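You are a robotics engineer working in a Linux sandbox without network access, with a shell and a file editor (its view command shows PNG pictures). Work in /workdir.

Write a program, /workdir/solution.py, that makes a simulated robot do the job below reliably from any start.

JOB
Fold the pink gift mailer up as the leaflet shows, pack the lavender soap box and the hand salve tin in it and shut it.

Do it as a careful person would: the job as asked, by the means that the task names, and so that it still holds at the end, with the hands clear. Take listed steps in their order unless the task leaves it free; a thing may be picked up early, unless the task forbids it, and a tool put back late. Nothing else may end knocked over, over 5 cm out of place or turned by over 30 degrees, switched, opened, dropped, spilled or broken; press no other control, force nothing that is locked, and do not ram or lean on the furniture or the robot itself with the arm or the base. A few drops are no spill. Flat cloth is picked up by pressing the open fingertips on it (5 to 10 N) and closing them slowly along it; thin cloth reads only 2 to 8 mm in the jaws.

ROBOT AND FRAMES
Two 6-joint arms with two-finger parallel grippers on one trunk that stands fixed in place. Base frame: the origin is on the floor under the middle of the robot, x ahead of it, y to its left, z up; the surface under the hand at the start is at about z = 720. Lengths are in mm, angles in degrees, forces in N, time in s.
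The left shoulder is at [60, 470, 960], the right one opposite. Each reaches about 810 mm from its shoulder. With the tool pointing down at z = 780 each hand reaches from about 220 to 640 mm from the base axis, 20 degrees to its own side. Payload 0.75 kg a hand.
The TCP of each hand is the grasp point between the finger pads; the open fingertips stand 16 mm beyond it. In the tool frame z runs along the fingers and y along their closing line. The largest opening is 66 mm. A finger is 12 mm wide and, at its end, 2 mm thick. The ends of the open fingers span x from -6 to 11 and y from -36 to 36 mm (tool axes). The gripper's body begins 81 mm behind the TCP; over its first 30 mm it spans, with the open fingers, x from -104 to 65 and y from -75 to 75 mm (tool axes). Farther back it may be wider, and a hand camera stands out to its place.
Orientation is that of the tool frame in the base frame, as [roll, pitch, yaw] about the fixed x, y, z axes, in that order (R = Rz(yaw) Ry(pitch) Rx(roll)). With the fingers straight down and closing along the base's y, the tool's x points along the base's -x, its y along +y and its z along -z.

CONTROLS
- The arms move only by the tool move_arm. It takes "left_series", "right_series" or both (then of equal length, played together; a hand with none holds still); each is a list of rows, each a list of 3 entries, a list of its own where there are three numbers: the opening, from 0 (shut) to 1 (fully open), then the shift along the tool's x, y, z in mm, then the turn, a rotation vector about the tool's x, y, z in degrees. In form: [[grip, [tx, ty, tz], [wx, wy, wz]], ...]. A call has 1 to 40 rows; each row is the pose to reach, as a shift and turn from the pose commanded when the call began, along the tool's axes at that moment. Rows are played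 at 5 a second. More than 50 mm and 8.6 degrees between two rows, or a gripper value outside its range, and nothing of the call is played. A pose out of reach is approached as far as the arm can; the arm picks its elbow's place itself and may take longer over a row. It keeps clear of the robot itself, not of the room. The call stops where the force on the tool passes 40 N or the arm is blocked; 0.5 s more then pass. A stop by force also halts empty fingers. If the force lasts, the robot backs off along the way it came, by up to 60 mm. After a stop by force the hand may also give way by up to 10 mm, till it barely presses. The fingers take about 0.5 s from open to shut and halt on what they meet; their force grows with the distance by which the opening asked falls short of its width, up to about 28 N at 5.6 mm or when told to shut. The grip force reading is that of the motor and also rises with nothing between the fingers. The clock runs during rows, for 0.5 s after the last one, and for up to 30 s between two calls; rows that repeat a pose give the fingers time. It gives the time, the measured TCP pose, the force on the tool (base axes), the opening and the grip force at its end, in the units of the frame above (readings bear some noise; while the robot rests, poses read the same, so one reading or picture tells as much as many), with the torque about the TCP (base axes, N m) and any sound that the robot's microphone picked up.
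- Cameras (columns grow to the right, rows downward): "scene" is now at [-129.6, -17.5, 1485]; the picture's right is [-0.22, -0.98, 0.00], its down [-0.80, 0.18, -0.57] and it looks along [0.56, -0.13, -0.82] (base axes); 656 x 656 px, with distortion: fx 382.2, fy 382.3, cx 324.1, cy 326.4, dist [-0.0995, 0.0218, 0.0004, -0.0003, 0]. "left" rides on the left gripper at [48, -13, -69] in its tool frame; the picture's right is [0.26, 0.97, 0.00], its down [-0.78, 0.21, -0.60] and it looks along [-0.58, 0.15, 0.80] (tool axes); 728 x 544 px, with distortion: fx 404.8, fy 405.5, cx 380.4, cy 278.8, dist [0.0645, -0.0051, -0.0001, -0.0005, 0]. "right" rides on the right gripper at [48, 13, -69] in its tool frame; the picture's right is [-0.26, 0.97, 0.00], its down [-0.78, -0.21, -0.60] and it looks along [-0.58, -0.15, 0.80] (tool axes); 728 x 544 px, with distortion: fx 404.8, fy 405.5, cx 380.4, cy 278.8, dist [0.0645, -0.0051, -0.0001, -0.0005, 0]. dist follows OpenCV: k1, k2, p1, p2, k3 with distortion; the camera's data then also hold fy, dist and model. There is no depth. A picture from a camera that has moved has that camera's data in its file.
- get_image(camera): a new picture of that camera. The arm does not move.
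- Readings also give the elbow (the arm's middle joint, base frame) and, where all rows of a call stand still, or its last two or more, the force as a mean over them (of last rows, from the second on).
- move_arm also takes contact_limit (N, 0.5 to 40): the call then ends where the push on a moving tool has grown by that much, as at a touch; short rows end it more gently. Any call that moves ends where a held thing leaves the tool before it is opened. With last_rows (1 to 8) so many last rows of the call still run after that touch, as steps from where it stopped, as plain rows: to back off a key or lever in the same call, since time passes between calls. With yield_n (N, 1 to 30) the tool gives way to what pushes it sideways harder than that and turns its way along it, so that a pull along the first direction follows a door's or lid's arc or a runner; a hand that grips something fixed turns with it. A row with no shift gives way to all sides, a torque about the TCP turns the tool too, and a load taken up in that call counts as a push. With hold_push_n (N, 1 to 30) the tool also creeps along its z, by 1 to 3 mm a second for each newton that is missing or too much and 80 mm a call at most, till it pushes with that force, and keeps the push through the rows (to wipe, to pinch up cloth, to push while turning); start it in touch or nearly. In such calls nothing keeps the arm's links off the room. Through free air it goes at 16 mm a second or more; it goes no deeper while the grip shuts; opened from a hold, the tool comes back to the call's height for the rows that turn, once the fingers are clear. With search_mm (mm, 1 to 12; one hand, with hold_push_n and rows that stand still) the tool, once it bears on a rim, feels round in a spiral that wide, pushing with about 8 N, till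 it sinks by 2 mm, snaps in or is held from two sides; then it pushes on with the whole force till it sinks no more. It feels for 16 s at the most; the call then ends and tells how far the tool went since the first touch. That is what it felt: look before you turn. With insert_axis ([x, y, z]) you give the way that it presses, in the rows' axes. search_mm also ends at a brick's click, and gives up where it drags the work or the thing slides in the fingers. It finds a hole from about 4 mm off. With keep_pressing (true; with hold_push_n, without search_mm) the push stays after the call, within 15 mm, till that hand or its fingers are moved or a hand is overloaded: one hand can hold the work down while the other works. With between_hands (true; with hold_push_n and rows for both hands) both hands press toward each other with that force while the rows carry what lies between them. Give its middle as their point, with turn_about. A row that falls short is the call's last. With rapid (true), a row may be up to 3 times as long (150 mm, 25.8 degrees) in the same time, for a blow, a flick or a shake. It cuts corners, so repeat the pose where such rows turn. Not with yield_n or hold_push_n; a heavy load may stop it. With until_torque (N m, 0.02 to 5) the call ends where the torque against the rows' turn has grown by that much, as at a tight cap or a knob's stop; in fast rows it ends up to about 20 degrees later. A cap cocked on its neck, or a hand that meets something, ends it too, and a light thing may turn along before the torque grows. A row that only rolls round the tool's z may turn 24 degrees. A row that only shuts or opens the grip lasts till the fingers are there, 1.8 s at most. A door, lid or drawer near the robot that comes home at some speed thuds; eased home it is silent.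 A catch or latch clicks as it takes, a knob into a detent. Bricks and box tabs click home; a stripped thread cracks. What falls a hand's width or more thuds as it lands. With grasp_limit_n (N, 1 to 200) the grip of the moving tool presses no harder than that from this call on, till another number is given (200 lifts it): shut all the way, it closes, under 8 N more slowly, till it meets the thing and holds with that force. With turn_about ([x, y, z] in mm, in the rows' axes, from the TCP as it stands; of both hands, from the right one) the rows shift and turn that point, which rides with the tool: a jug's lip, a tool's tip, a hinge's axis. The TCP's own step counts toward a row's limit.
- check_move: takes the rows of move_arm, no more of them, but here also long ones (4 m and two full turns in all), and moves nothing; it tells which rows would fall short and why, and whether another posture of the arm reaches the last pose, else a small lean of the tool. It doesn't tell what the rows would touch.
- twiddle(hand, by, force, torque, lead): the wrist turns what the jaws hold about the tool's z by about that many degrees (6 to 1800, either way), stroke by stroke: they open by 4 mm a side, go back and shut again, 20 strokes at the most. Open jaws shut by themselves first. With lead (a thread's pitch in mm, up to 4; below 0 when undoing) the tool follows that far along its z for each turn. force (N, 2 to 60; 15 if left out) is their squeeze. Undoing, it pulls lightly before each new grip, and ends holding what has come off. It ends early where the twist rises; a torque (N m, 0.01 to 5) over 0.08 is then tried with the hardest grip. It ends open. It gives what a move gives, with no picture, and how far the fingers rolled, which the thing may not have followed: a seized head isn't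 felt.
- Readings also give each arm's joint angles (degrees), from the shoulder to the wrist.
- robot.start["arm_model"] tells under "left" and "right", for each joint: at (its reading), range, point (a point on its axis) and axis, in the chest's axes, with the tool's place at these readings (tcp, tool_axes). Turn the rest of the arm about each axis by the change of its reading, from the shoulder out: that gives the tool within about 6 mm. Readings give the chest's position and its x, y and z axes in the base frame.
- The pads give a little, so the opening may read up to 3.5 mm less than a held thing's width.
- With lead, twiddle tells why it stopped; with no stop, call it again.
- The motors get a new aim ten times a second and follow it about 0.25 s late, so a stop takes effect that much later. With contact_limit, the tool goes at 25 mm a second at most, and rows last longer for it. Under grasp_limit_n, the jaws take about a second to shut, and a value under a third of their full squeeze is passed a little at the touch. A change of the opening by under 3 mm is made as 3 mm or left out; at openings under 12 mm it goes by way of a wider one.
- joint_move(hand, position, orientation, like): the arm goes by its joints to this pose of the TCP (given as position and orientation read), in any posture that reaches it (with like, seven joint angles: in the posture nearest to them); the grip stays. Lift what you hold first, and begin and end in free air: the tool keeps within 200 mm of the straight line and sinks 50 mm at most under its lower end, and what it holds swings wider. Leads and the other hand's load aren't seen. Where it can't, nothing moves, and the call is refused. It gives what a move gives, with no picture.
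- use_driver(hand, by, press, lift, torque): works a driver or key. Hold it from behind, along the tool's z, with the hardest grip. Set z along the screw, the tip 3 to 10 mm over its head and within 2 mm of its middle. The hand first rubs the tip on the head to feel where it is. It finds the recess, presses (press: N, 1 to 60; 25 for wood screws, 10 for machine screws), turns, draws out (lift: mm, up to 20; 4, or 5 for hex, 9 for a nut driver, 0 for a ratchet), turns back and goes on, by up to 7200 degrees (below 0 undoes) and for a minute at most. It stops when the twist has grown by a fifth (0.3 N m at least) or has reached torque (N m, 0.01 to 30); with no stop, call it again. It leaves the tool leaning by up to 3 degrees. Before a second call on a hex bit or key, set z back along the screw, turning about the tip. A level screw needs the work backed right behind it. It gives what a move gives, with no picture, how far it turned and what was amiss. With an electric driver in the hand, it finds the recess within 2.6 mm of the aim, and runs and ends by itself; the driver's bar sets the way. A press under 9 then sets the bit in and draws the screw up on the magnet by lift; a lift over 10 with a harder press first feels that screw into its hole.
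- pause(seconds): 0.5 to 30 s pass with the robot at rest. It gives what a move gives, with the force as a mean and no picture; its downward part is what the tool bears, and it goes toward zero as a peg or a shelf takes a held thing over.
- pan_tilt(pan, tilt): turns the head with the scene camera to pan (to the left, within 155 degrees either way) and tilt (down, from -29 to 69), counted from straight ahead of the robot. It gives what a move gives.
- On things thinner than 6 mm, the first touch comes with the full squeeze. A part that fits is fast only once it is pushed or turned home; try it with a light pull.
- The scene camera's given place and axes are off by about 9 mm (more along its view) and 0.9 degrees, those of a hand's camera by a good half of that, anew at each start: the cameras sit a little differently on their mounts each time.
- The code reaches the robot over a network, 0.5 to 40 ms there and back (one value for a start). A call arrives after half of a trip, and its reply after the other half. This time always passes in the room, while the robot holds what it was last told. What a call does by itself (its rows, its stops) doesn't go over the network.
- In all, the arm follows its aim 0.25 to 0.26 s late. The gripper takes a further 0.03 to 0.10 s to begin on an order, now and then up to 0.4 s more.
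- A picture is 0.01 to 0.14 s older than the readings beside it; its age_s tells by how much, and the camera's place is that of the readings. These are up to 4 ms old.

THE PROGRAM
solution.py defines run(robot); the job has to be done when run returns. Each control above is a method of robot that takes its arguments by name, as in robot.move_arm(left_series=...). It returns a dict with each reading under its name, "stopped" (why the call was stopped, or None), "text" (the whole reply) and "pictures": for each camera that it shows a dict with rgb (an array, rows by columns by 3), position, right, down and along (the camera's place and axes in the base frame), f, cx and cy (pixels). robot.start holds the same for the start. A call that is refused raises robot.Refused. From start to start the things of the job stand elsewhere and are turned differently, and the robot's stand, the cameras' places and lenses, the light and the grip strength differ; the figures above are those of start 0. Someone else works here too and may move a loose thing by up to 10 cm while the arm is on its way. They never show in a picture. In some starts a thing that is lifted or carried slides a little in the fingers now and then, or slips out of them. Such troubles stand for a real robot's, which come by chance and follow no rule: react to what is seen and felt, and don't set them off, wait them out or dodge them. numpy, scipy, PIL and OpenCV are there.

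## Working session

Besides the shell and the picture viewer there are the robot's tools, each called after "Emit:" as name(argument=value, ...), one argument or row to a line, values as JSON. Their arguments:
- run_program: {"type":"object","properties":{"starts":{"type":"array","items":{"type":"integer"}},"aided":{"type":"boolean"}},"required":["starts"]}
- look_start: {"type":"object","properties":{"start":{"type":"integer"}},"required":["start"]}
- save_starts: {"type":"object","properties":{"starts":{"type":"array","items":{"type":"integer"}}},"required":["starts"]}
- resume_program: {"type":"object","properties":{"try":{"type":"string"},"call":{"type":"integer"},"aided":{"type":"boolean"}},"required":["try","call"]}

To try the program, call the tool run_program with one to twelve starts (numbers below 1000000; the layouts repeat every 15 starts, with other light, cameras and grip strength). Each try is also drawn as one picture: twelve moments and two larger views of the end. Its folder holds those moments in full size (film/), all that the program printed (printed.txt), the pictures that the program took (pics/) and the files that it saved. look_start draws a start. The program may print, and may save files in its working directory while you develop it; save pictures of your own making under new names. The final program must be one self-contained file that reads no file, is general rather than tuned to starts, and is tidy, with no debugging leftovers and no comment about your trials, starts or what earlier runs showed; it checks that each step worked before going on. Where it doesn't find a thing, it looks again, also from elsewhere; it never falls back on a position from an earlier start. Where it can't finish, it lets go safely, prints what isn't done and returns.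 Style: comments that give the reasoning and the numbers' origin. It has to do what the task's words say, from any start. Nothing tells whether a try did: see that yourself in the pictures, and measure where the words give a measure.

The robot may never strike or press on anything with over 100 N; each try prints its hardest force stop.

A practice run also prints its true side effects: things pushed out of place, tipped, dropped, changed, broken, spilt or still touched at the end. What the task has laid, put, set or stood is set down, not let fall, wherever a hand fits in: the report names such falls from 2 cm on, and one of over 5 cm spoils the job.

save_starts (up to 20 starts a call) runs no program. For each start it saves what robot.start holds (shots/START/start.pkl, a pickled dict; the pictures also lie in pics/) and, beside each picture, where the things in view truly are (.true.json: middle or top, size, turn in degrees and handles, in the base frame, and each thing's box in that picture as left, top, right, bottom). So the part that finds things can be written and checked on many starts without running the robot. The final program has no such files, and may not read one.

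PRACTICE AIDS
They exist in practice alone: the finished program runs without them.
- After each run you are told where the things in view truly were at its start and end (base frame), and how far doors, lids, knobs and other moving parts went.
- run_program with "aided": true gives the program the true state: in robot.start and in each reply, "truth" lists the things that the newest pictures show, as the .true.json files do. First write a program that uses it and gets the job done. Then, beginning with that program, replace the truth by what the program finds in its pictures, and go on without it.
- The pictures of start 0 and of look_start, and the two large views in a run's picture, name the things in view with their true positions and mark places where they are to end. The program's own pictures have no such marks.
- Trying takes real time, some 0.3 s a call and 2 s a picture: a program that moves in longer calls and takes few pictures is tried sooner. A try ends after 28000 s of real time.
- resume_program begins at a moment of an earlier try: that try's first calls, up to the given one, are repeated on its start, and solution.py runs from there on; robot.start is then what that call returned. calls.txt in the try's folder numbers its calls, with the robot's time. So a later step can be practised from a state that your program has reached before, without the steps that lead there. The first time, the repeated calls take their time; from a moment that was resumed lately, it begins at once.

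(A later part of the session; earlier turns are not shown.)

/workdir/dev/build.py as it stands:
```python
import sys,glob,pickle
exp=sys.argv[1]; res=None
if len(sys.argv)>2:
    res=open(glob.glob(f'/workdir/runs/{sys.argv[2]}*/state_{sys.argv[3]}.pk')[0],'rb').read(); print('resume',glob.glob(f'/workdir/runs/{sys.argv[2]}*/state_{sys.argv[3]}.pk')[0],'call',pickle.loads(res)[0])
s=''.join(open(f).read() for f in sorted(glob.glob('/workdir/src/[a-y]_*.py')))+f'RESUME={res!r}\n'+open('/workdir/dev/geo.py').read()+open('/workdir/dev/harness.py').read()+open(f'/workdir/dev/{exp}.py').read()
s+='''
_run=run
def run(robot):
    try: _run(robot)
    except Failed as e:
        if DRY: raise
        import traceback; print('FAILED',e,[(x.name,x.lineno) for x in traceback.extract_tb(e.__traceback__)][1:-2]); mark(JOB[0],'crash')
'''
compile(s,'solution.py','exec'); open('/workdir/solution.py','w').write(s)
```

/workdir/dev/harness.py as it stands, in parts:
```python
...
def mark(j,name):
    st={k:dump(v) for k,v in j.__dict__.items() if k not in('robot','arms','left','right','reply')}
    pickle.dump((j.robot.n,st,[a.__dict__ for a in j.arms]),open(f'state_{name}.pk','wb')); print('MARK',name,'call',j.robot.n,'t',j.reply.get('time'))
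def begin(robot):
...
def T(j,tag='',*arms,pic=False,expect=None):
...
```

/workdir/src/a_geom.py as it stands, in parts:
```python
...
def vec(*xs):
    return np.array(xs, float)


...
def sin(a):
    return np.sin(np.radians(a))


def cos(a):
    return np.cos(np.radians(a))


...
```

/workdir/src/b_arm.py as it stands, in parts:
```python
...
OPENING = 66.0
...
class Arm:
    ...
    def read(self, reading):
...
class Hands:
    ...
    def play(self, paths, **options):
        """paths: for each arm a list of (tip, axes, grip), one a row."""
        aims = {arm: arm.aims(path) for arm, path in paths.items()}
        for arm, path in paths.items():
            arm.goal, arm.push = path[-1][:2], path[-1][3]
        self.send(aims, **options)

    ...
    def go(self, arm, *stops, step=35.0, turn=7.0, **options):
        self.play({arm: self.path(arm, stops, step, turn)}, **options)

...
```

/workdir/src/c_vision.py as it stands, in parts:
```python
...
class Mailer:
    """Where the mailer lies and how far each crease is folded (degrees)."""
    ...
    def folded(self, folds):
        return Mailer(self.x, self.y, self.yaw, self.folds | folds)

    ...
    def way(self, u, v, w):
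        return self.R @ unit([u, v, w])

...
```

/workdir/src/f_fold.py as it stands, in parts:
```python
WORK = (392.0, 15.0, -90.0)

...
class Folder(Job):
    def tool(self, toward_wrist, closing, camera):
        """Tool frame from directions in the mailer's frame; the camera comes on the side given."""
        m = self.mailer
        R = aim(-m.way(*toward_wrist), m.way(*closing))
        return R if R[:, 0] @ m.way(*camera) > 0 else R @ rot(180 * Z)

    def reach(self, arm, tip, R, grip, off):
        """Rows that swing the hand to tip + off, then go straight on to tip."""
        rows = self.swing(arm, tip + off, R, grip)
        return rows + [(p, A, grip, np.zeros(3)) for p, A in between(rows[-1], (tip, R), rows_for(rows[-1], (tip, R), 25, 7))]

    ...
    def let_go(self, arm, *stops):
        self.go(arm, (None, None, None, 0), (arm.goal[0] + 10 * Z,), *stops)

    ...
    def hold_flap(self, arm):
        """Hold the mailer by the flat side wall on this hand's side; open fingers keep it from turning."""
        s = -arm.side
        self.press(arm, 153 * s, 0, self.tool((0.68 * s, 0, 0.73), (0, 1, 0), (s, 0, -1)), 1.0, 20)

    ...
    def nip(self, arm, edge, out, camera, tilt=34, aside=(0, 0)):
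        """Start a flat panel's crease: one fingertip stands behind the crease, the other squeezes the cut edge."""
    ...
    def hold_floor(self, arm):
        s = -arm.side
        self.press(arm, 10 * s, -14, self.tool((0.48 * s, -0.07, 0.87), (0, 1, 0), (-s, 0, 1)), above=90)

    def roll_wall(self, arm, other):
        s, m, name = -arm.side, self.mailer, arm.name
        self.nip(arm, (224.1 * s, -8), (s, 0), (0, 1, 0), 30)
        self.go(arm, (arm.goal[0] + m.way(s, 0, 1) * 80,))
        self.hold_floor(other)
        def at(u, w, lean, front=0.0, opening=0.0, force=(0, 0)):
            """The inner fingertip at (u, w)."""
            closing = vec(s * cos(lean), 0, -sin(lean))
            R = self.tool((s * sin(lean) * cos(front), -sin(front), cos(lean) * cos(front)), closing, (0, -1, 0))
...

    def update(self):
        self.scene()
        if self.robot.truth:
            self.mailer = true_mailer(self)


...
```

```bash
cd /workdir; for r in 045 046 047 048; do echo "## $r"; cut -c1-200 runs/${r}_start5/printed.txt; done; cat dev/e17.py | sed -n 14,60p
```

```text
## 045
[154] grip 50: F=85 B=83 lid=1 rfe=89 rbe=89 lfe=86 lbe=82 rO=88 rT=83 rI=41 rW=1 | off [-1. -0.3] 0.2 | r miss [0 5 4] F [-2 4 1] w 43 f-/right outer:-0 f+/right inner:-0
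   MSG 155 stopped in row 3 (right hand): the held thing left the tool; the commanded pose is now the measured one
[155] grip 42: rI=49 | off [-2.3 -4.3] -0.9 | r miss [-0 3 5] F [ 1 -1 1] w 35 f+/right inner:-0
[156] grip 30: rT=84 rI=57 | off [-7.2 -1.9] -2.8 | r miss [-6 3 10] F [ 1 -2 3] w 28 f-/right outer:0 f+/right inner:0
[157] grip 20: B=84 rO=89 rT=86 rI=69 | off [-6.9 -0.8] -2.4 | r miss [-6 6 11] F [ 2 -3 3] w 21 d405/tuck:-1 f-/right outer:-0 f+/right inner:-0
[158] grip 10: rI=79 | off [-5.3 -0.6] -1.4 | r miss [-5 7 12] F [ 3 -2 1] w 15 d405/tuck:-1 f-/right outer:-0 f+/right inner:-0
[159] grip 0: rI=80 | off [-5. -0.1] -0.9 tilt 1 z 723.0 | r miss [-8 8 14] F [ 2 -2 2] w 15 d405/tuck:-0 f-/right outer:-1 f-/right top:0 f+/right inner:1
[160] squeezed: rT=85 | off [-5.5 -0.1] -0.7 tilt 1 z 723.0 | r miss [-8 8 14] F [ 0 -1 3] w 14 d405/tuck:0 f-/right outer:-1 f-/right top:0 f+/right inner:-0
MARK squeezed call 160 t 325.3
[161] down 8: rI=82 | off [-5.1 -1.1] -0.9 | r miss [-7 7 12] F [0 2 9] w 14 d405/tuck:-1 f-/right outer:-0 f-/right top:1 f+/right inner:-1
[162] down 16: | off [-5.1 -1.1] -0.9 | r miss [-7 7 12] F [-3 3 15] w 14 d405/tuck:-1 f-/right outer:-0 f-/right top:1 f+/right inner:-1
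[163] down 22: rT=84 | off [-5.1 -1.1] -0.9 | r miss [-7 7 12] F [-2 2 19] w 14 d405/tuck:-1 f-/right outer:-0 f-/right top:1 f+/right inner:-1
[164] opened: rT=82 rI=78 | off [-0.6 -1.5] -0.7 | r miss [-5 6 10] F [1 0 3] w 20 d405/tuck:-1 f-/right outer:0 f+/right inner:0
MARK opened call 164 t 330.8
## 046
[165] as is: F=85 B=84 lfe=85 lbe=81 rO=89 rT=82 rI=78 rW=1 | off [-0.6 -1.5] -0.7 | r miss [-5 6 10] F [1 0 3] w 20 d405/tuck:-1 f-/right outer:0 f+/right inner:0
[ 0.3  0.5  0.1  0.5  0.2 -0.5] [ 0.3 -0.4 -1.  -0.3  0.1  0.4]
time: 332.3
left_position: [355.6, 170.4, 845.8]
left_orientation: [-174.2, -26.2, -91.1]
left_wrist_force: [-0.1, 0.5, 0.3]
left_wrist_torque: [0.02, -0.01, 0.01]
left_gripper_width: 0.0
left_finger_force: 25.4
left_joint angles: [37.3, 14.9, 0.0, 119.6, 36.8, 29.6, 97.7]
left_elbow: [167.0, 387.9,
[166] anchored: rT=86 | off [ 1.8 -2.4] -0.7 | r miss [-3 3 3] F [-1 1 3] w 20 d405/tuck:-1 f-/right outer:1 f+/right inner:0
[ 0.3 -0.1 -0.2  0.3  0.4 -0.4]
[168] squeezed: rO=90 rT=68 rI=112 | off [ 0.5 -4.4] -0.4 tilt 1 z 723.0 | r miss [0 0 3] F [-2 1 -2] w 8 f-/right outer:-1 f+/right top:1 f-/right top:1 f+/right inner:-0
MARK squeezed call 168 t 335.5
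[169] lifted: | off [ 0.6 -4.9] 0.0 tilt 2 z 724.0 | r miss [0 1 4] F [-2 2 -3] w 8 f-/right outer:-1 f-/right top:0 f+/right inner:-0
[170] down 8: | off [ 1.5 -6.7] -0.8 tilt 1 z 723.0 | r miss [ 2 -2 1] F [-1 1 6] w 8 f-/right outer:-0 f+/right top:1 f-/right top:1 f+/right inner:-1
[171] down 16: | off [ 1.6 -7.7] -0.6 | r miss [ 2 -2 0] F [-1 2 14] w 8 f-/right outer:-0 f+/right top:0 f+/right inner:-1
[172] down 22: rT=69 rI=111 | off [ 1.8 -7.8] -0.6 | r miss [ 2 -2 0] F [-3 3 19] w 8 f-/right outer:-0 f+/right top:0 f+/right inner:-1
[173] opened: rO=89 rT=68 rI=97 | off [ 5.6 -8.8] -0.5 | r miss [ 1 -3 0] F [-1 1 -1] w 20 f-/right outer:-0 f-/right top:1 f+/right inner:1
MARK opened call 173 t 342.5
## 047
[145] up: F=85 B=82 lid=1 rfe=88 rbe=87 lfe=86 lbe=82 rO=80 rT=10 rI=17 rW=1 | off [-1.2 0.7] 0.7 | r miss [-1 -1 -1] F [ 2 -2 1] w 25 f+/right inner:0
[147] cap: rfe=90 rbe=90 rO=90 rT=68 rI=53 | off [-1.2 0.7] 0.7 | r miss [1 4 2] F [-1 0 11] w 55 f+/right top:-1 f+/right inner:-1 | l miss [-0 1 -0] F [-2 1 17] w 0 f+/floor:1 f-/floor:1
MARK cap call 147 t 307.9
[149] shove 20: B=84 rO=89 rT=89 rI=66 | off [ 3. -2.2] 2.3 | r miss [ 3 3 -4] F [0 0 6] w 55 f-/right outer:0 f+/right top:-2 f+/right inner:-2 f+/OTHER f+:20 f+/OTHER f-:14 | l miss [-1 0 -1] F [-5 
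[150] eased: rI=67 | off [ 2.1 -1.8] 2.1 | r miss [ 3 -0 0] F [ 1 2 -3] w 54 f-/right outer:0 f+/OTHER f+:18 f+/OTHER f-:17 | l miss [-1 -0 -1] F [-5 -2 2] w 40 f+/front:-1 f+/right inner:1 f+/OTHER f
[151] shove 0: rI=75 | off [ 8.4 -0.4] 1.8 | r miss [ 8 5 -0] F [ 6 2 -2] w 54 f-/right outer:-0 f+/OTHER f+:19 f+/OTHER f-:16 | l miss [-5 5 -2] F [-13 -3 4] w 40 f+/front:0 f+/right inner:0 f-/right
MARK shoved call 151 t 316.1
[152] press 6: | off [ 9.6 -0.1] 2.0 tilt 2 z 724.0 | r miss [ 9 4 -5] F [ 7 -2 5] w 55 f-/floor:0 f-/right outer:1 f+/right top:-3 f+/right inner:-3 f+/OTHER f+:15 f+/OTHER f-:15 | l miss [-4 4 -1] F
[153] press 12: | off [ 9.6 -0.5] 1.8 tilt 1 z 723.0 | r miss [ 8 4 -6] F [3 0 8] w 56 f-/floor:0 f-/right outer:0 f+/right top:-3 f+/right inner:-3 f+/OTHER f+:15 f+/OTHER f-:15 f-/table:0 | l miss [
[154] press 20: lfe=84 | off [ 9.8 -0.6] 1.9 tilt 2 z 725.0 | r miss [ 8 4 -7] F [ 7 -2 21] w 55 f-/floor:-0 f+/right outer:0 f-/right outer:-0 f+/right top:-3 f+/right inner:-3 f+/OTHER f+:14 f+/OTHE
MARK pressed call 154 t 319.8
[155] back: lfe=72 | off [ 9.8 -1. ] 2.1 tilt 2 z 725.0 | r miss [ 8 4 -7] F [ 7 -2 22] w 55 f-/floor:-1 f+/right outer:1 f-/right outer:-0 f+/right top:-3 f+/right inner:-3 f+/OTHER f-:13 f-/table:0 
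   MSG 156 stopped in row 4 (right hand): the held thing left the tool; the commanded pose is now the measured one
[157] up: lfe=70 rT=86 rI=67 | off [ 4.2 -0.5] 2.1 | r miss [ 5 3 -1] F [-0 2 -3] w 53 f-/right outer:-0 f+/OTHER f-:16 | l miss [-2 1 -1] F [-1 -0 -0] w 40 f+/front:0 f+/right inner:1 f-/right inner:
## 048
[149] eased: F=85 B=83 lid=1 rfe=89 rbe=89 rO=85 rT=72 rI=39 rW=1 | off [-1.8 0.5] 0.5 | r miss [-1 1 2] F [ 0 2 -2] w 54 f+/right inner:1 | l miss [-1 -0 0] F [-4 -3 1] w 34 f+/right inner:1
[150] shove 30: B=84 rO=88 rT=85 rI=64 | off [-0.9 1.1] 1.1 | r miss [-1 1 3] F [-0 2 -3] w 54 f-/right outer:1 f+/OTHER f+:13 f+/OTHER f-:17 | l miss [-2 1 -1] F [-7 -3 3] w 34 f-/right inner:1 f+/OT
[152] shove 20: rT=90 rI=70 | off [-1.8 -0.1] 1.4 | r miss [-1 2 4] F [ 2 3 -3] w 54 f-/right outer:-0 f+/OTHER f+:15 f+/OTHER f-:12 | l miss [ 0 -1 -0] F [-7 -2 1] w 34 f-/right inner:0 f+/OTHER f+:1
[153] shove 10: rI=74 | off [0.1 1.2] 1.1 | r miss [-0 3 3] F [ 3 2 -2] w 54 f-/right outer:0 f+/OTHER f+:12 f+/OTHER f-:12 f+/OTHER cube:19 | l miss [-4 2 -2] F [-11 -4 3] w 34 f+/right inner:0 f-/ri
[154] shove 0: rT=89 rI=76 | off [4.9 3.4] 1.5 | r miss [5 7 3] F [ 7 1 -3] w 54 f-/right outer:1 f+/OTHER f+:12 f+/OTHER f-:13 f+/OTHER cube:19 | l miss [-7 5 -3] F [-16 -3 5] w 34 f+/right inner:0 f
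MARK shoved call 154 t 317.4
[155] press 6: | off [8.1 3.4] 1.2 tilt 3 z 727.0 | r miss [ 7 3 -6] F [4 0 3] w 54 f-/floor:1 f+/right outer:0 f-/right outer:1 f+/right top:-4 f+/right inner:-4 f+/OTHER f+:8 f+/OTHER f-:10 | l miss
[156] press 12: | off [8.7 3.3] 1.3 tilt 6 z 731.0 | r miss [ 7 2 -8] F [5 0 8] w 53 f-/floor:-0 f+/right front ear:0 f+/right outer:-1 f-/right outer:-0 f+/right top:-5 f+/right inner:-5 f+/OTHER f+:
[157] press 20: | off [9.3 3.1] 1.4 tilt 8 z 734.0 | r miss [ 8 2 -9] F [ 6 -2 19] w 52 f-/floor:-1 f+/right front ear:-1 f+/right outer:-2 f-/right outer:-1 f+/right top:-6 f+/right inner:-6 f+/OTHER
MARK pressed call 157 t 320.8
[158] back: rT=87 rI=63 | off [9.1 2.9] 1.5 tilt 6 z 732.0 | r miss [ 8 2 -8] F [ 7 -3 21] w 52 f-/floor:-1 f+/right front ear:-1 f+/right outer:-2 f-/right outer:-1 f+/right top:-6 f+/right inner:-6 
[159] up: rI=71 | off [7.2 2.7] 0.4 tilt 4 z 738.0 | r miss [ 5 1 -4] F [-1 2 -6] w 55 f-/right outer:-1 f+/OTHER f+:13 f+/OTHER f-:15 | l miss [ 0 -0 3] F [ 4 2 -0] w 34 f+/OTHER f+:14 f-/OTHER f+:15
    return at,cap,shove
def run(robot):
    j=begin(robot); self=j; R,L=j.right,j.left; arm,other=R,L; name='right'; s=1
    j.update(); m=j.mailer
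    j.hold_flap(other)
    j.nip(arm, (224.1 * s, -8), (s, 0), (0, 1, 0), 30)
    j.go(arm, (arm.goal[0] + m.way(s, 0, 1) * 80,))
    j.let_go(other,(other.goal[0]+m.way(-s*.3,0,1)*100,None,0.0))
    j.hold_floor(other); j.update(); m=j.mailer
    T(j,'held',other); mark(j,'held')
    A=j.tool((s*.9,.35,1),(-.35*s,.9,0),(-s,0,1))
    j.play({arm:j.reach(arm,m.at(s*100,108,105),A,0.0,m.way(s,0,.3)*75)})
    j.go(arm,(m.at(s*100,56,105),),step=10); T(j,'back',arm,expect={'back':90},pic=True)
    j.go(arm,(m.at(s*100,95,105),),(m.at(s*175,85,120),)); T(j,'left',arm)
    A=j.tool((s*.9,-.4,1),(.4*s,.9,0),(-s,0,1))
    j.go(arm,(m.at(s*150,-90,75),A),(m.at(s*70,-85,48),))
    j.go(arm,(m.at(s*70,-63.5,48),None,None,m.way(0,1,0)*.5),step=8); T(j,'front',arm,other,expect={'front':90},pic=True)
    j.go(arm,(m.at(s*70,-80,48),None,None,0),(m.at(s*150,-80,80),)); T(j,'left',arm)
    at,cap,shove=mk(j,arm)
    j.play({arm: j.reach(arm, *at(232, 8, 45)[:3], 40 * Z)})
    j.go(arm, at(230, 2, 45), at(220, 2, 45, force=(-2.5, 0)), at(218, 10, 45, force=(-2.5, 0.4)), at(213, 22, 48, force=(-2, 0.4)), step=4)
    arc=lambda a,r,*k:at(93.2+r*cos(a),r*sin(a),*k)
    j.go(arm, arc(20,118,50,0,(-1,.5)),arc(32,115,50,0,(-1,.5)),arc(45,112,50,0,(-1,.5)),arc(60,110,50,0,(-1,.3)),arc(75,108,50,10,(-1,0)),arc(88,104,52,25,(-1,0)), step=10)
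    T(j,'up',arm,expect={'right outer':75,'right inner':30},pic=True)
    j.go(arm, at(78, 95, 55, 40),at(68,84,58,50),step=8)
    T(j,'over',arm,other,expect={'right outer':88,'right inner':45,'right top':15},pic=True); mark(j,'over')
    j.go(arm,at(68,72,60,54), cap(62,21),step=4)
    T(j,'cap',arm,other,expect={'right outer':88,'right inner':100,'right top':15},pic=True); mark(j,'cap')
    for f in (8,16):
        j.go(arm,cap(62,21,68,(0,-f)),(),())
        T(j,f'press {f}',arm,expect={'right outer':88,'right inner':100,'right top':15},pic=f in(20,30))
    mark(j,'pressed')
    j.let_go(other,(m.at(0,-26,65),shove(65)[1]),shove(75,48))
    for phi in (35,15,0):
        j.go(other,shove(phi+20,48,1),shove(phi+10,48,1),shove(phi,48,1.5),step=6)
        T(j,f'shove {phi}',arm,other,expect={'right outer':90,'right inner':90-phi,'right top':90},pic=phi in(35,0))
    mark(j,'shoved')
    for f in (3,):
        j.go(other,shove(0,48,f),(),()); T(j,f'home {f}',arm,other)
```

```bash
cd /workdir; python3 - <<'EOF'
s=open('src/f_fold.py').read()
a=s.index('    def roll_wall'); b=s.index('    def update')
new='''    def straddle(self, arm, opening=24.0):
        s = -arm.side
        return self.mailer.at(89.8 * s, -12, 38), self.tool((0, 0, 1), (1, 0, 0), (0, 1, 0)), opening / OPENING

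    def hold_wall(self, arm):
        tip, R, grip = self.straddle(arm)
        self.play({arm: self.reach(arm, tip, R, grip, 55 * Z)})
        self.go(arm, (None, None, 0.0), (), (None, None, None, -4 * Z))

    def square_walls(self, arm):
        s, m = -arm.side, self.mailer
        R = self.tool((0.9 * s, 0.35, 1), (-0.35 * s, 0.9, 0), (-s, 0, 1))
        self.play({arm: self.reach(arm, m.at(100 * s, 108, 105), R, 0.0, m.way(s, 0, 0.3) * 75)})
        self.go(arm, (m.at(100 * s, 56, 105),), (m.at(100 * s, 95, 105),), (m.at(175 * s, 85, 120),), step=15)
        R = self.tool((0.9 * s, -0.4, 1), (0.4 * s, 0.9, 0), (-s, 0, 1))
        self.go(arm, (m.at(150 * s, -90, 75), R), (m.at(70 * s, -85, 48),))
        self.go(arm, (m.at(70 * s, -63.5, 48), None, None, 0.5 * m.way(0, 1, 0)), (), (m.at(70 * s, -80, 48), None, None, 0),
                (m.at(150 * s, -80, 80),), step=12)

    def raise_side(self, arm, other):
        s, m, name = -arm.side, self.mailer, arm.name
        def at(u, w, lean, opening=0.0, force=(0, 0)):
            """The inner fingertip at (u, w)."""
            closing = vec(s * cos(lean), 0, -sin(lean))
            R = self.tool((s * sin(lean), 0, cos(lean)), closing, (0, 1, 0))
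            return (m.at(s * u, -10, w) + m.way(*closing) * opening / 2, R, opening / OPENING,
                    m.R @ vec(s * force[0], 0, force[1]))
        def arc(a, r, *rest):
            return at(93.2 + r * cos(a), r * sin(a), *rest)
        def curl(angle, r, lean, lift=0.0):
            u, w = 86.6 - r * sin(angle) - 1.35 * cos(angle), 66 - r * cos(angle)
            return at(u, w, lean, (95 - u) / cos(lean), (0, lift))
        self.play({arm: self.reach(arm, *at(232, 8, 45)[:3], 40 * Z)})
        self.go(arm, at(230, 2, 45), at(220, 2, 45, 0, (-2.5, 0)), at(218, 10, 45, 0, (-2.5, 0.4)), at(213, 22, 48, 0, (-2, 0.4)), step=4)
        T(self, "under", arm, expect={f"{name} inner": 20, f"{name} outer": 7})
        self.go(arm, *[arc(a, r, 50, opening, (-1, 0.4)) for a, r, opening in
                       ((20, 118, 0), (32, 115, 0), (45, 112, 0), (60, 110, 0), (75, 108, 10), (88, 104, 25))], step=10)
        T(self, "up", arm, other, expect={f"{name} inner": 17, f"{name} top": 10, f"{name} outer": 80})
        self.go(arm, at(78, 95, 55, 40), at(68, 84, 56, 48), at(62, 72, 54, 56), step=6)
        T(self, "over", arm, other, expect={f"{name} inner": 45, f"{name} top": 35, f"{name} outer": 88})
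        self.go(arm, curl(75, 28, 48), curl(60, 32, 38), step=5)
        T(self, "curl 60", arm, other, expect={f"{name} inner": 60, f"{name} top": 60, f"{name} outer": 88}, pic=True)
        self.let_go(other, (other.goal[0] + 80 * Z,), (other.goal[0] + m.way(-s, 0, 0.8) * 180,))
        mark(self, name + "60")
        for g in (45, 40, 22), (32, 48, 8), (22, 50, 0):
            self.go(arm, curl(*g), step=5, turn=5)
            T(self, f"curl {g[0]}", arm, expect={f"{name} outer": 90, f"{name} inner": 105 - g[0], f"{name} top": 75})
        mark(self, name + "22")
        self.go(arm, curl(14, 46, 0), curl(7, 42, 0), curl(0, 38, 0), step=3)
        T(self, "curl 0", arm, expect={f"{name} outer": 90, f"{name} inner": 110, f"{name} top": 70})
        self.go(arm, (None, None, 0.0), (), ())
        T(self, "squeezed", arm)
        self.go(arm, (), (), (), grasp_limit_n=7)
        self.go(arm, (None, None, None, -10 * Z), (curl(0, 46, 0)[0],), (), step=4)
        T(self, "slid", arm)
        self.go(arm, (None, None, None, 0), (None, None, 0.3), (), (arm.goal[0] + 70 * Z,), grasp_limit_n=200)
        T(self, "rolled", arm)

    def roll_wall(self, arm, other):
        s, m = -arm.side, self.mailer
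        if arm is self.right:
            self.hold_flap(other)
        else:
            self.hold_wall(other)
        self.update()
        self.nip(arm, (224.1 * s, -8), (s, 0), (0, 1, 0), 30)
        self.go(arm, (arm.goal[0] + m.way(s, 0, 1) * 80,))
        if arm is self.right:
            self.let_go(other, (other.goal[0] + m.way(-0.3 * s, 0, 1) * 100, None, 0.0))
            self.hold_floor(other)
        self.update()
        T(self, "held", other)
        self.square_walls(arm)
        mark(self, arm.name + "sq")
        self.raise_side(arm, other)

'''
open('src/f_fold.py','w').write(s[:a]+new+s[b:])
EOF
cat > dev/e23.py <<'EOF'
def run(robot):
    j=begin(robot)
    j.roll_wall(j.right,j.left); mark(j,'right')
EOF
python3 dev/build.py e23 038 ears && python3 dev/dry.py
```

```text
resume /workdir/runs/038_start5/state_ears.pk call 121
   press left h 0.0 slant 0.0 -> -0.0 F [0. 0. 0.]
[129] nipped: | r q [ 41 39 98 0 42 -146] f+/right inner:-1 f-/right inner:-0
[130] tilted: | r q [ 52 52 73 -22 78 -126]
   press left h 0.0 slant -4.1 -> -4.1 F [0. 0. 0.]
[137] held: | l q [ 51 44 94 36 21 110] f+/floor:1 f-/floor:1
MARK rightsq call 142 t 54.900000000000006
[144] under: | r q [ 18 38 116 77 47 124] f-/right inner:0
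[145] up: | r q [ 33 32 109 77 43 144] f-/right inner:1 | l q [ 51 44 94 36 21 110] f+/floor:1 f-/floor:1
[146] over: | r q [ 35 41 106 89 44 132] f+/right front ear:-2 f+/right outer:0 f-/right inner:-3 | l q [ 51 44 94 36 21 110] f+/floor:1 f-/floor:1
[147] curl 60: | r q [ 40 39 100 62 33 161] f+/right front ear:-1 f+/right outer:-0 f-/right inner:-2 | l q [ 51 44 94 36 21 110] f+/floor:1 f-/floor:1
MARK right60 call 148 t 72.7
FAILED the right hand cannot reach [385. -66. 753.] [('run', 1082), ('run', 1078), ('roll_wall', 941), ('raise_side', 912), ('go', 290)]
near [ 41.3  39.1  98.7  53.   32.7 170.4] solve [  41.8   39.1   96.8   45.9   33.7 -179.5]
```

```bash
cd /workdir; python3 - <<'EOF'
s=open('src/f_fold.py').read()
s=s.replace('''            R = self.tool((s * sin(lean), 0, cos(lean)), closing, (0, 1, 0))
            return (m.at(s * u, -10, w)''','''            front = np.interp(lean, (0, 20, 38, 45), (18, 16, 8, 0)) if opening else 0
            R = self.tool((s * sin(lean) * cos(front), -sin(front), cos(lean) * cos(front)), closing, (0, -1, 0))
            return (m.at(s * u, -8, w)''')
s=s.replace("self.tool((0, 0, 1), (1, 0, 0), (0, 1, 0)), opening","self.tool((0, -sin(18), cos(18)), (1, 0, 0), (0, -1, 0)), opening")
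open('src/f_fold.py','w').write(s)
EOF
python3 dev/build.py e23 038 ears && python3 dev/dry.py
```

```text
resume /workdir/runs/038_start5/state_ears.pk call 121
   press left h 0.0 slant 0.0 -> -0.0 F [0. 0. 0.]
[129] nipped: | r q [ 41 39 98 0 42 -146] f+/right inner:-1 f-/right inner:-0
[130] tilted: | r q [ 52 52 73 -22 78 -126]
   press left h 0.0 slant -4.1 -> -4.1 F [0. 0. 0.]
[137] held: | l q [ 51 44 94 36 21 110] f+/floor:1 f-/floor:1
MARK rightsq call 142 t 54.900000000000006
[144] under: | r q [ 18 39 114 76 47 -55] f+/right inner:0
[145] up: | r q [ 32 32 107 75 43 -35] f+/right inner:1 | l q [ 51 44 94 36 21 110] f+/floor:1 f-/floor:1
[146] over: | r q [ 34 42 104 88 44 -47] f-/right front ear:-2 f-/right outer:0 f+/right inner:-3 | l q [ 51 44 94 36 21 110] f+/floor:1 f-/floor:1
[147] curl 60: | r q [ 42 37 105 74 24 -29] f-/right front ear:-1 f-/right outer:-0 f+/right inner:-2 | l q [ 51 44 94 36 21 110] f+/floor:1 f-/floor:1
MARK right60 call 148 t 74.10000000000001
[149] curl 45: | r q [ 50 36 102 13 16 33] f-/right front ear:-1 f-/right outer:0 f+/right inner:-0
[150] curl 32: | r q [ 55 40 93 -18 30 62] f-/right front ear:-2 f-/right outer:0 f+/right inner:-0
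[151] curl 22: | r q [ 57 43 88 -24 40 66] f-/right front ear:-2 f-/right outer:0 f+/right inner:-1
MARK right22 call 151 t 77.6
[152] curl 0: | r q [ 56 41 90 -24 39 66] f-/right front ear:-2 f-/right outer:1 f+/right inner:0
[153] squeezed: | r q [ 56 41 90 -24 39 66] f-/right front ear:-6
[155] slid: | r q [ 56 42 90 -24 38 66] f-/right front ear:-6
[156] rolled: | r q [ 56 34 89 -21 47 62]
MARK right call 156 t 86.09999999999998
dry ok, time 86
```

Emit:
resume_program(
  try="runs/038_start5",
  call=121,
  aided=true,
)

```text
start 5: the program ran to its end; ended at 328 s after 38 calls; force stops 0; side effects: none; picture: runs/051_start5/film.png
truly, at the start (base frame, mm): pink gift mailer middle [302.0, -43.0, 721.0], turned -125.0 degrees; lavender soap box middle [311.0, -372.0, 733.0], turned -88.0 degrees; pink gift mailer inside top [306.0, -45.0, 723.0], turned -125.0 degrees; hand salve tin middle [404.0, -375.0, 732.0], turned -92.0 degrees; pink gift mailer left outer wall middle [374.0, 59.0, 721.0], turned to -0.0 degrees (shut 90.0, open 0.0); pink gift mailer back wall middle [376.0, -95.0, 721.0], turned to -0.0 degrees (shut 90.0, open 0.0); pink gift mailer left back ear middle [442.0, 1.0, 721.0], turned to 0.0 degrees (shut 90.0, open 0.0); pink gift mailer left wall top middle [394.0, 88.0, 721.0], turned to 0.0 degrees (shut 90.0, open 0.0); pink gift mailer front wall middle [229.0, 9.0, 721.0], turned to 0.0 degrees (shut 90.0, open 0.0); pink gift mailer left front ear middle [296.0, 103.0, 721.0], turned to -0.0 degrees (shut 90.0, open 0.0); pink gift mailer left inner wall middle [414.0, 116.0, 721.0], turned to 0.0 degrees (shut 90.0, open 0.0); pink gift mailer left lid wing middle [510.0, -61.0, 721.0], turned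 to 0.0 degrees (shut 90.0, open 0.0); pink gift mailer lid middle [449.0, -146.0, 721.0], turned to -0.0 degrees (shut 90.0, open 0.0); pink gift mailer right outer wall middle [230.0, -145.0, 721.0], turned to -0.0 degrees (shut 90.0, open 0.0); pink gift mailer right back ear middle [308.0, -189.0, 721.0], turned to 0.0 degrees (shut 90.0, open 0.0); outer shower door middle [168.0, -645.0, 944.0], slid to 0.0 (shut 0.0, open 580.0)
truly, at the end (base frame, mm): pink gift mailer middle [386.0, 7.0, 721.0], turned -85.0 degrees; lavender soap box middle [311.0, -372.0, 733.0], turned -88.0 degrees; pink gift mailer inside top [390.0, 8.0, 723.0], turned -85.0 degrees; hand salve tin middle [404.0, -375.0, 732.0], turned -92.0 degrees; pink gift mailer right wall top middle [394.0, -82.0, 785.0], turned to 77.8 degrees (shut 90.0, open 0.0); pink gift mailer right inner wall middle [394.0, -79.0, 755.0], turned to 101.4 degrees (shut 90.0, open 0.0); pink gift mailer right outer wall middle [395.0, -86.0, 753.0], turned to 89.6 degrees (shut 90.0, open 0.0); pink gift mailer right lid wing middle [466.0, -91.0, 842.0], turned to 1.3 degrees (shut 90.0, open 0.0); pink gift mailer left lid wing middle [448.0, 119.0, 842.0], turned to 0.0 degrees (shut 90.0, open 0.0); pink gift mailer lid middle [457.0, 14.0, 841.0], turned to 0.7 degrees (shut 90.0, open 0.0); pink gift mailer left front ear middle [342.0, 96.0, 754.0], turned to 85.1 degrees (shut 90.0, open 0.0); pink gift mailer front wall middle [325.0, 2.0, 753.0], turned to 84.6 degrees (shut 90.0, open 0.0); pink gift mailer left wall top middle [372.0, 167.0, 722.0], turned to 0.2 degrees (shut 90.0, open 0.0); pink gift mailer left back ear middle [414.0, 104.0, 754.0], turned to 81.3 degrees (shut 90.0,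 open 0.0); pink gift mailer left inner wall middle [369.0, 201.0, 723.0], turned to 0.2 degrees (shut 90.0, open 0.0); pink gift mailer back wall middle [448.0, 13.0, 753.0], turned to 84.0 degrees (shut 90.0, open 0.0)
truly, parts that move: pink gift mailer left outer wall turns from 90 (shut) to 0 (open) degrees: -0 at the start, -0 to -0 on the way, 0 at the end; pink gift mailer back wall turns from 90 (shut) to 0 (open) degrees: -0 at the start, -0 to 85.5 on the way, 84 at the end; pink gift mailer left back ear turns from 90 (shut) to 0 (open) degrees: 0 at the start, 0 to 81.7 on the way, 81.3 at the end; pink gift mailer left wall top turns from 90 (shut) to 0 (open) degrees: 0 at the start, -0.1 to 0.2 on the way, 0.2 at the end; pink gift mailer front wall turns from 90 (shut) to 0 (open) degrees: 0 at the start, 0 to 86 on the way, 84.6 at the end; pink gift mailer left front ear turns from 90 (shut) to 0 (open) degrees: -0 at the start, -0 to 85.5 on the way, 85.1 at the end; pink gift mailer left inner wall turns from 90 (shut) to 0 (open) degrees: 0 at the start, 0 to 0.2 on the way, 0.2 at the end; pink gift mailer left lid wing turns from 90 (shut) to 0 (open) degrees: 0 at the start, 0 to 0 on the way, 0 at the end
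   press left h 1.1 slant 0.3 -> 0.1 F [-8.   4.6 27.7]
[129] nipped: rfe=84 rbe=80 lfe=86 lbe=82 rI=1 | off [0. 0.] 0.0 | r miss [1 0 0] F [ 1 -0 14] w 65 f-/right outer:0 f-/right top:0 f+/right inner:-2
[130] tilted: rT=11 rI=22 | off [0. 0.] 0.0 | r miss [ 1 1 -0] F [ 5 -1 15] w 64 f-/right back ear:-6 f-/right front ear:-7 f-/right outer:-0 f-/right top:-0 f+/right inner:-2
   press left h 0.2 slant -4.3 -> -4.2 F [ 1.9 -0.2 14.9]
[137] held: F=79 B=77 rT=0 rI=5 | off [0. 0.] 0.0 | l miss [ 0 1 -0] F [ 0 2 15] w 0 f+/floor:1 rail/front:1
MARK rightsq call 142 t 290.5
[144] under: F=86 B=85 lid=1 rT=8 rI=16 rW=1 | off [0. 0.] 0.0 | r miss [ 5 -1 -0] F [ 6 1 -0] w 0 f+/right inner:-2
[145] up: F=85 B=82 rfe=88 rbe=87 rO=80 rT=12 | off [-0.2 0. ] 0.1 | r miss [-1 -1 1] F [ 2 -3 2] w 25 f+/right inner:0 | l miss [-0 1 -0] F [-1 0 16] w 0 f+/floor:1 f-/floor:1 rail/front:1
[146] over: rfe=90 rbe=90 rO=90 rT=52 rI=24 | off [-0.2 0. ] 0.1 | r miss [-0 2 4] F [ 2 -2 5] w 57 f-/right outer:0 f+/right inner:0 | l miss [-0 1 -0] F [-1 0 16] w 0 f+/floor:1 f-/floor:1 rail/front:1
[147] curl 60: B=82 rT=66 rI=47 | off [-0.2 0. ] 0.1 | r miss [0 4 6] F [-1 2 0] w 48 f-/right outer:1 f+/right inner:0 d405/right wing:-1 | l miss [-0 1 -0] F [-1 1 17] w 0 f+/floor:1 f-/floor:1 rail/front:1
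MARK right60 call 148 t 310.8
[149] curl 45: rT=77 rI=52 | off [-3. 0.2] -0.0 | r miss [-2 3 7] F [ 3 -2 4] w 41 f+/right inner:-0
[150] curl 32: B=84 rT=85 rI=63 | off [-4. -0.1] -0.1 | r miss [-4 1 4] F [ 2 -2 4] w 35 f-/right outer:0
[151] curl 22: rT=88 rI=71 | off [-3. -0.8] -0.0 | r miss [-3 1 2] F [ 1 -1 3] w 27 f-/right outer:-0 f+/right inner:1
MARK right22 call 151 t 315.1
   MSG 152 stopped in row 6 (right hand): the held thing left the tool; the commanded pose is now the measured one
   MSG 154 stopped in row 3 (right hand): the held thing left the tool; the commanded pose is now the measured one
[155] curl 0: rT=71 rI=109 | off [ 2. -4.1] 0.4 tilt 1 z 725.0 | r miss [ 2 -2 -1] F [-2 -0 -2] w 9 f-/right outer:-0 f-/right top:1 f+/right inner:0
[156] squeezed: | off [ 2.3 -3.6] 0.3 tilt 1 z 725.0 | r miss [ 2 -2 -0] F [-2 1 0] w 8 f-/right outer:-1 f-/right top:0 f+/right inner:-0
[158] slid: rT=78 rI=102 | off [ 3.7 -4.3] -0.0 | r miss [ 4 -3 -3] F [ 1 -2 9] w 9 f-/right outer:-0 f+/right inner:-0
[159] rolled: | off [ 3.5 -4.1] 0.3 | r miss [ 1 1 -1] F [-1 0 -2] w 20
MARK right call 159 t 327.6
```

```bash
cd /workdir; python3 - <<'EOF'
s=open('src/f_fold.py').read()
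s=s.replace('''        self.go(arm, (None, None, None, 0), (None, None, 0.3), (), (arm.goal[0] + 70 * Z,), grasp_limit_n=200)
        T(self, "rolled", arm)
''','''        self.go(arm, (None, None, None, 0), (None, None, 0.3), (), (arm.goal[0] + 70 * Z,), grasp_limit_n=200)
        T(self, "rolled", arm)
        self.seat_wall(arm)

    def seat_wall(self, arm):
        s = -arm.side
        self.update()
        m = self.mailer
        R = self.tool((0.1 * s, -0.34, 1), (1, 0, 0), (0, -1, 0))
        self.go(arm, (m.at(87 * s, -5, 85), R, 0.0))
        self.go(arm, (m.at(87 * s, -5, 68),), (None, None, None, -24 * Z), (), (), step=5)
        T(self, "seated", arm)
        self.let_go(arm, (arm.goal[0] + 50 * Z,))
''')
open('src/f_fold.py','w').write(s)
EOF
cat > dev/e24.py <<'EOF'
def run(robot):
    j=begin(robot)
    if DRY: j.mailer=j.mailer.folded({'right outer':90,'right top':90,'right inner':90,'front':88,'back':88,'right back ear':90,'right front ear':90})
    j.seat_wall(j.right); mark(j,'seated')
    j.roll_wall(j.left,j.right); mark(j,'left')
EOF
python3 dev/build.py e24 051 right && python3 dev/dry.py
```

```text
resume /workdir/runs/051_start5/state_right.pk call 159
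[162] seated: | r q [ 55 34 94 -20 37 60] f+/right top:0 f-/right top:0 f+/right inner:-0 f-/right inner:-0
MARK seated call 163 t 5.5
[170] nipped: | l q [ 42 35 107 -2 37 -136] f+/left inner:-1 f-/left inner:-1
[171] tilted: | l q [ 52 48 81 -21 77 -118]
[174] held: | r q [ 57 39 91 -24 40 66] f+/right front ear:-1 f-/right front ear:-1 f-/right outer:-4 f+/right top:-4 f-/right top:-4 f+/right inner:-4
  DRY big joint step left [  7.  -1.   5.  26.  -3. -15.] [ 43.  17. 140. 130.  26.  22.]
  DRY big joint step left [  9.  -0.   4.  28.   0. -15.] [ 51.  17. 144. 158.  26.   7.]
  DRY deck left [288. 152. 795.]
  DRY deck left [292. 126. 786.]
  DRY deck left [295.  99. 777.]
  DRY deck left [299.  73. 768.]
  DRY deck left [304.  73. 768.]
  DRY deck left [303.  83. 772.]
  DRY deck left [303.  93. 776.]
  DRY deck left [302. 103. 780.]
  DRY deck left [301. 113. 784.]
  DRY deck left [300. 123. 788.]
  DRY deck left [299. 133. 792.]
  DRY deck left [299. 143. 796.]
  DRY deck left [298. 153. 800.]
MARK leftsq call 179 t 48.300000000000004
[181] under: | l q [ 18 35 128 92 44 -68] f-/left inner:0
[182] up: | l q [ 34 27 119 88 38 -43] f-/left inner:1 | r q [ 57 39 91 -24 40 66] f+/right front ear:-1 f-/right front ear:-1 f-/right outer:-4 f+/right top:-4 f-/right top:-4 f+/right inner:-4
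[183] over: | l q [ 36 38 115 102 41 -57] f+/left front ear:-1 f+/left outer:1 f-/left inner:-2 | r q [ 57 39 91 -24 40 66] f+/right front ear:-1 f-/right front ear:-1 f-/right outer:-4 f+/right top:-4 f-/right top:-4 f+/right inner:-4
[184] curl 60: | l q [ 44 34 114 93 18 -42] f+/left front ear:0 f+/left outer:-1 f-/left inner:-2 d405/left wing:-6 | r q [ 57 39 91 -24 40 66] f+/right front ear:-1 f-/right front ear:-1 f-/right outer:-4 f+/right top:-4 f-/right top:-4 f+/right inner:-4
MARK left60 call 185 t 67.10000000000001
  DRY big joint step left [  2.   0.  -2. -35.  -0.  36.] [ 50.  33. 109.  20.  10.  32.]
  DRY big joint step left [  2.   0.  -2. -27.   3.  27.] [ 52.  34. 108.  -6.  13.  60.]
[186] curl 45: | l q [ 52 34 108 -6 13 60] f+/left front ear:-0 f+/left outer:-0 f-/left inner:-1
[187] curl 32: | l q [ 56 38 98 -25 31 77] d405/tuck:-1 f+/left front ear:-0 f+/left outer:0 f-/left inner:-1
[188] curl 22: | l q [ 58 41 92 -28 42 78] d405/tuck:-0 f+/left front ear:-1 f+/left outer:0 f-/left inner:-0
MARK left22 call 188 t 70.6
[189] curl 0: | l q [ 58 39 94 -28 41 78] d405/tuck:0 f+/left front ear:-0 f+/left outer:1 f-/left inner:0
[190] squeezed: | l q [ 58 39 94 -28 41 78] d405/tuck:0 f+/left front ear:-5
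[192] slid: | l q [ 58 40 94 -29 40 78] d405/tuck:0 f+/left front ear:-5
[193] rolled: | l q [ 58 31 93 -25 49 73]
[196] seated: | l q [ 56 32 98 -26 38 74]
MARK left call 197 t 84.59999999999998
dry ok, time 85
```

```bash
cd /workdir; python3 - <<'EOF'
s=open('src/f_fold.py').read()
s=s.replace("WORK = (392.0, 15.0, -90.0)","WORK = (402.0, 15.0, -90.0)")
s=s.replace("np.interp(lean, (0, 20, 38, 45), (18, 16, 8, 0))","np.interp(lean, (0, 20, 38, 45), (17, 13, 4, 0))")
s=s.replace("return (m.at(s * u, -8, w)","return (m.at(s * u, -15, w)")
s=s.replace('''        self.go(arm, (None, None, 0.0), (), (None, None, None, -4 * Z))

    def square_walls''','''        self.go(arm, (None, None, 0.0), (), ())
        self.update()
        m, to = self.mailer, Mailer(*WORK, self.mailer.folds)
        turn = to.R @ m.R.T
        self.go(arm, (to.at(0, 0) + turn @ (arm.goal[0] - m.at(0, 0)), turn @ arm.goal[1]), (None, None, None, -5 * Z), step=10, turn=3)
        self.mailer = to

    def square_walls''')
s=s.replace('''            self.hold_wall(other)
        self.update()
''','''            self.hold_wall(other)
        self.update()
        m = self.mailer
''')
open('src/f_fold.py','w').write(s)
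EOF
python3 dev/build.py e24 051 right && python3 dev/dry.py
```

```text
resume /workdir/runs/051_start5/state_right.pk call 159
[162] seated: | r q [ 55 34 94 -20 37 60] f+/right top:0 f-/right top:0 f+/right inner:-0 f-/right inner:-0
MARK seated call 163 t 5.5
[172] nipped: | l q [ 39 37 103 -2 40 -144] f+/left inner:-1 f-/left inner:-1
[173] tilted: | l q [ 50 50 78 -23 77 -123]
[176] held: | r q [ 57 41 87 -24 43 70] f+/right front ear:-1 f-/right front ear:-1 f-/right outer:-4 f+/right top:-4 f-/right top:-4 f+/right inner:-4
  DRY big joint step left [  7.  -1.   6.  26.  -1. -15.] [ 42.  18. 142. 136.  27.  18.]
MARK leftsq call 181 t 48.400000000000006
[183] under: | l q [ 15 37 121 80 47 -61] f-/left inner:0
[184] up: | l q [ 31 29 114 79 42 -40] f-/left inner:1 | r q [ 57 41 87 -24 43 70] f+/right front ear:-1 f-/right front ear:-1 f-/right outer:-4 f+/right top:-4 f-/right top:-4 f+/right inner:-4
[185] over: | l q [ 33 39 111 92 44 -53] f+/left front ear:0 f+/left outer:1 f-/left inner:-2 | r q [ 57 41 87 -24 43 70] f+/right front ear:-1 f-/right front ear:-1 f-/right outer:-4 f+/right top:-4 f-/right top:-4 f+/right inner:-4
[186] curl 60: | l q [ 39 36 108 72 27 -29] f+/left front ear:1 f+/left outer:-0 f-/left inner:-1 d405/left wing:-8 | r q [ 57 41 87 -24 43 70] f+/right front ear:-1 f-/right front ear:-1 f-/right outer:-4 f+/right top:-4 f-/right top:-4 f+/right inner:-4
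MARK left60 call 187 t 67.2
[188] curl 45: | l q [ 48 35 105 16 18 31] f+/left front ear:1 f+/left outer:0 f-/left inner:-1 d405/left wing:1
[189] curl 32: | l q [ 53 38 97 -18 31 64] d405/tuck:-0 f+/left front ear:-0 f+/left outer:0 f-/left inner:-1
[190] curl 22: | l q [ 56 41 92 -26 40 70] f+/left front ear:-0 f+/left outer:0 f-/left inner:-0
MARK left22 call 190 t 70.69999999999999
[191] curl 0: | l q [ 55 39 94 -26 39 69] f+/left front ear:0 f+/left outer:0 f-/left inner:0
[192] squeezed: | l q [ 55 39 94 -26 39 69] f+/left front ear:-4
[194] slid: | l q [ 55 40 94 -26 39 70] f+/left front ear:-4
[195] rolled: | l q [ 55 31 93 -23 47 65]
[198] seated: | l q [ 53 32 97 -23 36 65]
MARK left call 199 t 84.69999999999997
dry ok, time 85
```

Emit:
resume_program(
  try="runs/051_start5",
  call=159,
  aided=true,
)

```text
start 5: the program ran to its end; ended at 403 s after 29 calls; force stops 1, the hardest at 41 N; side effects: gift mailer right side is still touched; gift mailer right inner is still touched; gift mailer left inner is still touched; gift mailer left dust is still touched; picture: runs/052_start5/film.png
truly, at the start (base frame, mm): pink gift mailer middle [302.0, -43.0, 721.0], turned -125.0 degrees; lavender soap box middle [311.0, -372.0, 733.0], turned -88.0 degrees; pink gift mailer inside top [306.0, -45.0, 723.0], turned -125.0 degrees; hand salve tin middle [404.0, -375.0, 732.0], turned -92.0 degrees; pink gift mailer left outer wall middle [374.0, 59.0, 721.0], turned to -0.0 degrees (shut 90.0, open 0.0); pink gift mailer back wall middle [376.0, -95.0, 721.0], turned to -0.0 degrees (shut 90.0, open 0.0); pink gift mailer left back ear middle [442.0, 1.0, 721.0], turned to 0.0 degrees (shut 90.0, open 0.0); pink gift mailer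 left wall top middle [394.0, 88.0, 721.0], turned to 0.0 degrees (shut 90.0, open 0.0); pink gift mailer front wall middle [229.0, 9.0, 721.0], turned to 0.0 degrees (shut 90.0, open 0.0); pink gift mailer left front ear middle [296.0, 103.0, 721.0], turned to -0.0 degrees (shut 90.0, open 0.0); pink gift mailer left inner wall middle [414.0, 116.0, 721.0], turned to 0.0 degrees (shut 90.0, open 0.0); pink gift mailer left lid wing middle [510.0, -61.0, 721.0], turned to 0.0 degrees (shut 90.0, open 0.0); pink gift mailer lid middle [449.0, -146.0, 721.0], turned to -0.0 degrees (shut 90.0, open 0.0); pink gift mailer right outer wall middle [230.0, -145.0, 721.0], turned to -0.0 degrees (shut 90.0, open 0.0); pink gift mailer right back ear middle [308.0, -189.0, 721.0], turned to 0.0 degrees (shut 90.0, open 0.0); outer shower door middle [168.0, -645.0, 944.0], slid to 0.0 (shut 0.0, open 580.0)
truly, at the end (base frame, mm): pink gift mailer middle [365.0, -61.0, 799.0], turned -90.0 degrees; lavender soap box middle [311.0, -372.0, 733.0], turned -88.0 degrees; pink gift mailer inside top [369.0, -60.0, 801.0], turned -90.0 degrees; hand salve tin middle [404.0, -375.0, 732.0], turned -92.0 degrees; pink gift mailer left outer wall middle [368.0, 37.0, 815.0], turned to 88.9 degrees (shut 90.0, open 0.0); pink gift mailer right wall top middle [369.0, -139.0, 877.0], turned to 87.1 degrees (shut 90.0, open 0.0); pink gift mailer left inner wall middle [368.0, 17.0, 822.0], turned to 55.1 degrees (shut 90.0, open 0.0); pink gift mailer right inner wall middle [367.0, -141.0, 846.0], turned to 92.3 degrees (shut 90.0, open 0.0); pink gift mailer right outer wall middle [367.0, -148.0, 846.0], turned to 89.5 degrees (shut 90.0, open 0.0); pink gift mailer left front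 ear middle [335.0, 34.0, 816.0], turned to 89.5 degrees (shut 90.0, open 0.0); pink gift mailer right front ear middle [334.0, -144.0, 846.0], turned to 89.5 degrees (shut 90.0, open 0.0); pink gift mailer left wall top middle [370.0, 39.0, 846.0], turned to 97.8 degrees (shut 90.0, open 0.0); pink gift mailer left back ear middle [401.0, 33.0, 812.0], turned to 89.4 degrees (shut 90.0, open 0.0); pink gift mailer right lid wing middle [433.0, -146.0, 932.0], turned to 1.2 degrees (shut 90.0, open 0.0); pink gift mailer front wall middle [308.0, -54.0, 834.0], turned to 90.4 degrees (shut 90.0, open 0.0); pink gift mailer left lid wing middle [434.0, 62.0, 897.0], turned to 2.2 degrees (shut 90.0, open 0.0)
truly, parts that move: pink gift mailer left outer wall turns from 90 (shut) to 0 (open) degrees: -0 at the start, -0 to 90 on the way, 88.9 at the end; pink gift mailer back wall turns from 90 (shut) to 0 (open) degrees: -0 at the start, -0 to 88.6 on the way, 88.6 at the end; pink gift mailer left back ear turns from 90 (shut) to 0 (open) degrees: 0 at the start, 0 to 89.6 on the way, 89.4 at the end; pink gift mailer left wall top turns from 90 (shut) to 0 (open) degrees: 0 at the start, -0.4 to 98.3 on the way, 97.8 at the end; pink gift mailer front wall turns from 90 (shut) to 0 (open) degrees: 0 at the start, 0 to 90.6 on the way, 90.4 at the end; pink gift mailer left front ear turns from 90 (shut) to 0 (open) degrees: -0 at the start, -0 to 89.6 on the way, 89.5 at the end; pink gift mailer left inner wall turns from 90 (shut) to 0 (open) degrees: 0 at the start, 0 to 55.7 on the way, 55.1 at the end; pink gift mailer left lid wing turns from 90 (shut) to 0 (open) degrees: 0 at the start, 0 to 2.2 on the way, 2.2 at the end
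   MSG 162 heard: click, click
[162] seated: F=88 rfe=90 rbe=90 lfe=85 lbe=81 rO=90 rT=95 rI=85 rW=1 | off [0.1 0.4] -0.1 tilt 2 z 725.0 | r miss [ 3 -0 -1] F [-3 3 29] w 0 f-/right outer:1 f+/right top:0 f-/right top:0 f+/right inner:0
MARK seated call 163 t 333.2
[172] nipped: B=88 | off [0.5 0.2] -0.2 | l miss [-5 3 1] F [-6 -2 20] w 57 f+/left top:1 f+/left inner:1 f-/left inner:-1
[173] tilted: lI=31 | off [0.5 0.2] -0.2 | l miss [-4 3 -0] F [-7 -3 23] w 57 f+/left back ear:1 f+/left front ear:-0 f+/left top:1 f+/left inner:1 f-/left inner:-1
[176] held: lI=9 | off [0. 0.] 0.0 | r miss [ 0 -3 -2] F [ 3 -2 6] w 8 f-/right outer:-1 f+/right top:0 f-/right top:0 f+/right inner:-1
MARK leftsq call 181 t 382.5
[183] under: F=91 lid=1 lT=6 lI=20 lW=1 | off [0.4 0.2] 0.4 | l miss [-2 1 -2] F [-3 2 -2] w 0 f-/left inner:-2
[184] up: lfe=89 lbe=89 lO=81 lT=7 lI=19 | off [0.4 0.2] 0.4 | l miss [ 1 1 -4] F [-3 -3 1] w 25 | r miss [ 1 -2 -2] F [ 2 -1 6] w 8 d405/tuck:-0 f-/right outer:-1 f+/right top:0 f-/right top:0 f+/right inner:-1
[185] over: lO=90 lT=58 lI=31 | off [0.4 0.2] 0.4 | l miss [ 0 2 -2] F [-3 -2 4] w 57 f+/left outer:0 f-/left inner:1 | r miss [ 1 -2 -2] F [ 3 -2 7] w 8 d405/tuck:0 f-/right outer:-1 f+/right top:0 f-/right top:0 f+/right inner:-1
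[186] curl 60: rT=94 rI=86 lT=98 lI=25 | off [0.6 1. ] 0.4 | l miss [ 0 4 -2] F [-3 -0 -1] w 45 f+/left outer:0 f-/left inner:0 d405/left wing:-7 | r miss [ 1 -2 -2] F [ 3 -1 7] w 8 d405/tuck:0 f-/right outer:-1 f+/right top:0 f-/right top:0 f+/right inner:-1
   MSG 187 stops so far: 1, the hardest at 41 N
   MSG 187 stopped in row 9 (right hand): the force on the tool passed its limit at 41 N (the readings are from after the stop); the commanded pose is now the measured one
FAILED a move was stopped: stopped in row 9 (right hand): the force on the tool passed its limit at 41 N (the readings are from after the stop); the commanded pose is now the measured one [('run', 1098), ('roll_wall', 959), ('raise_side', 915), ('let_go', 664), ('go', 290)]
MARK crash call 188 t 403.1
```

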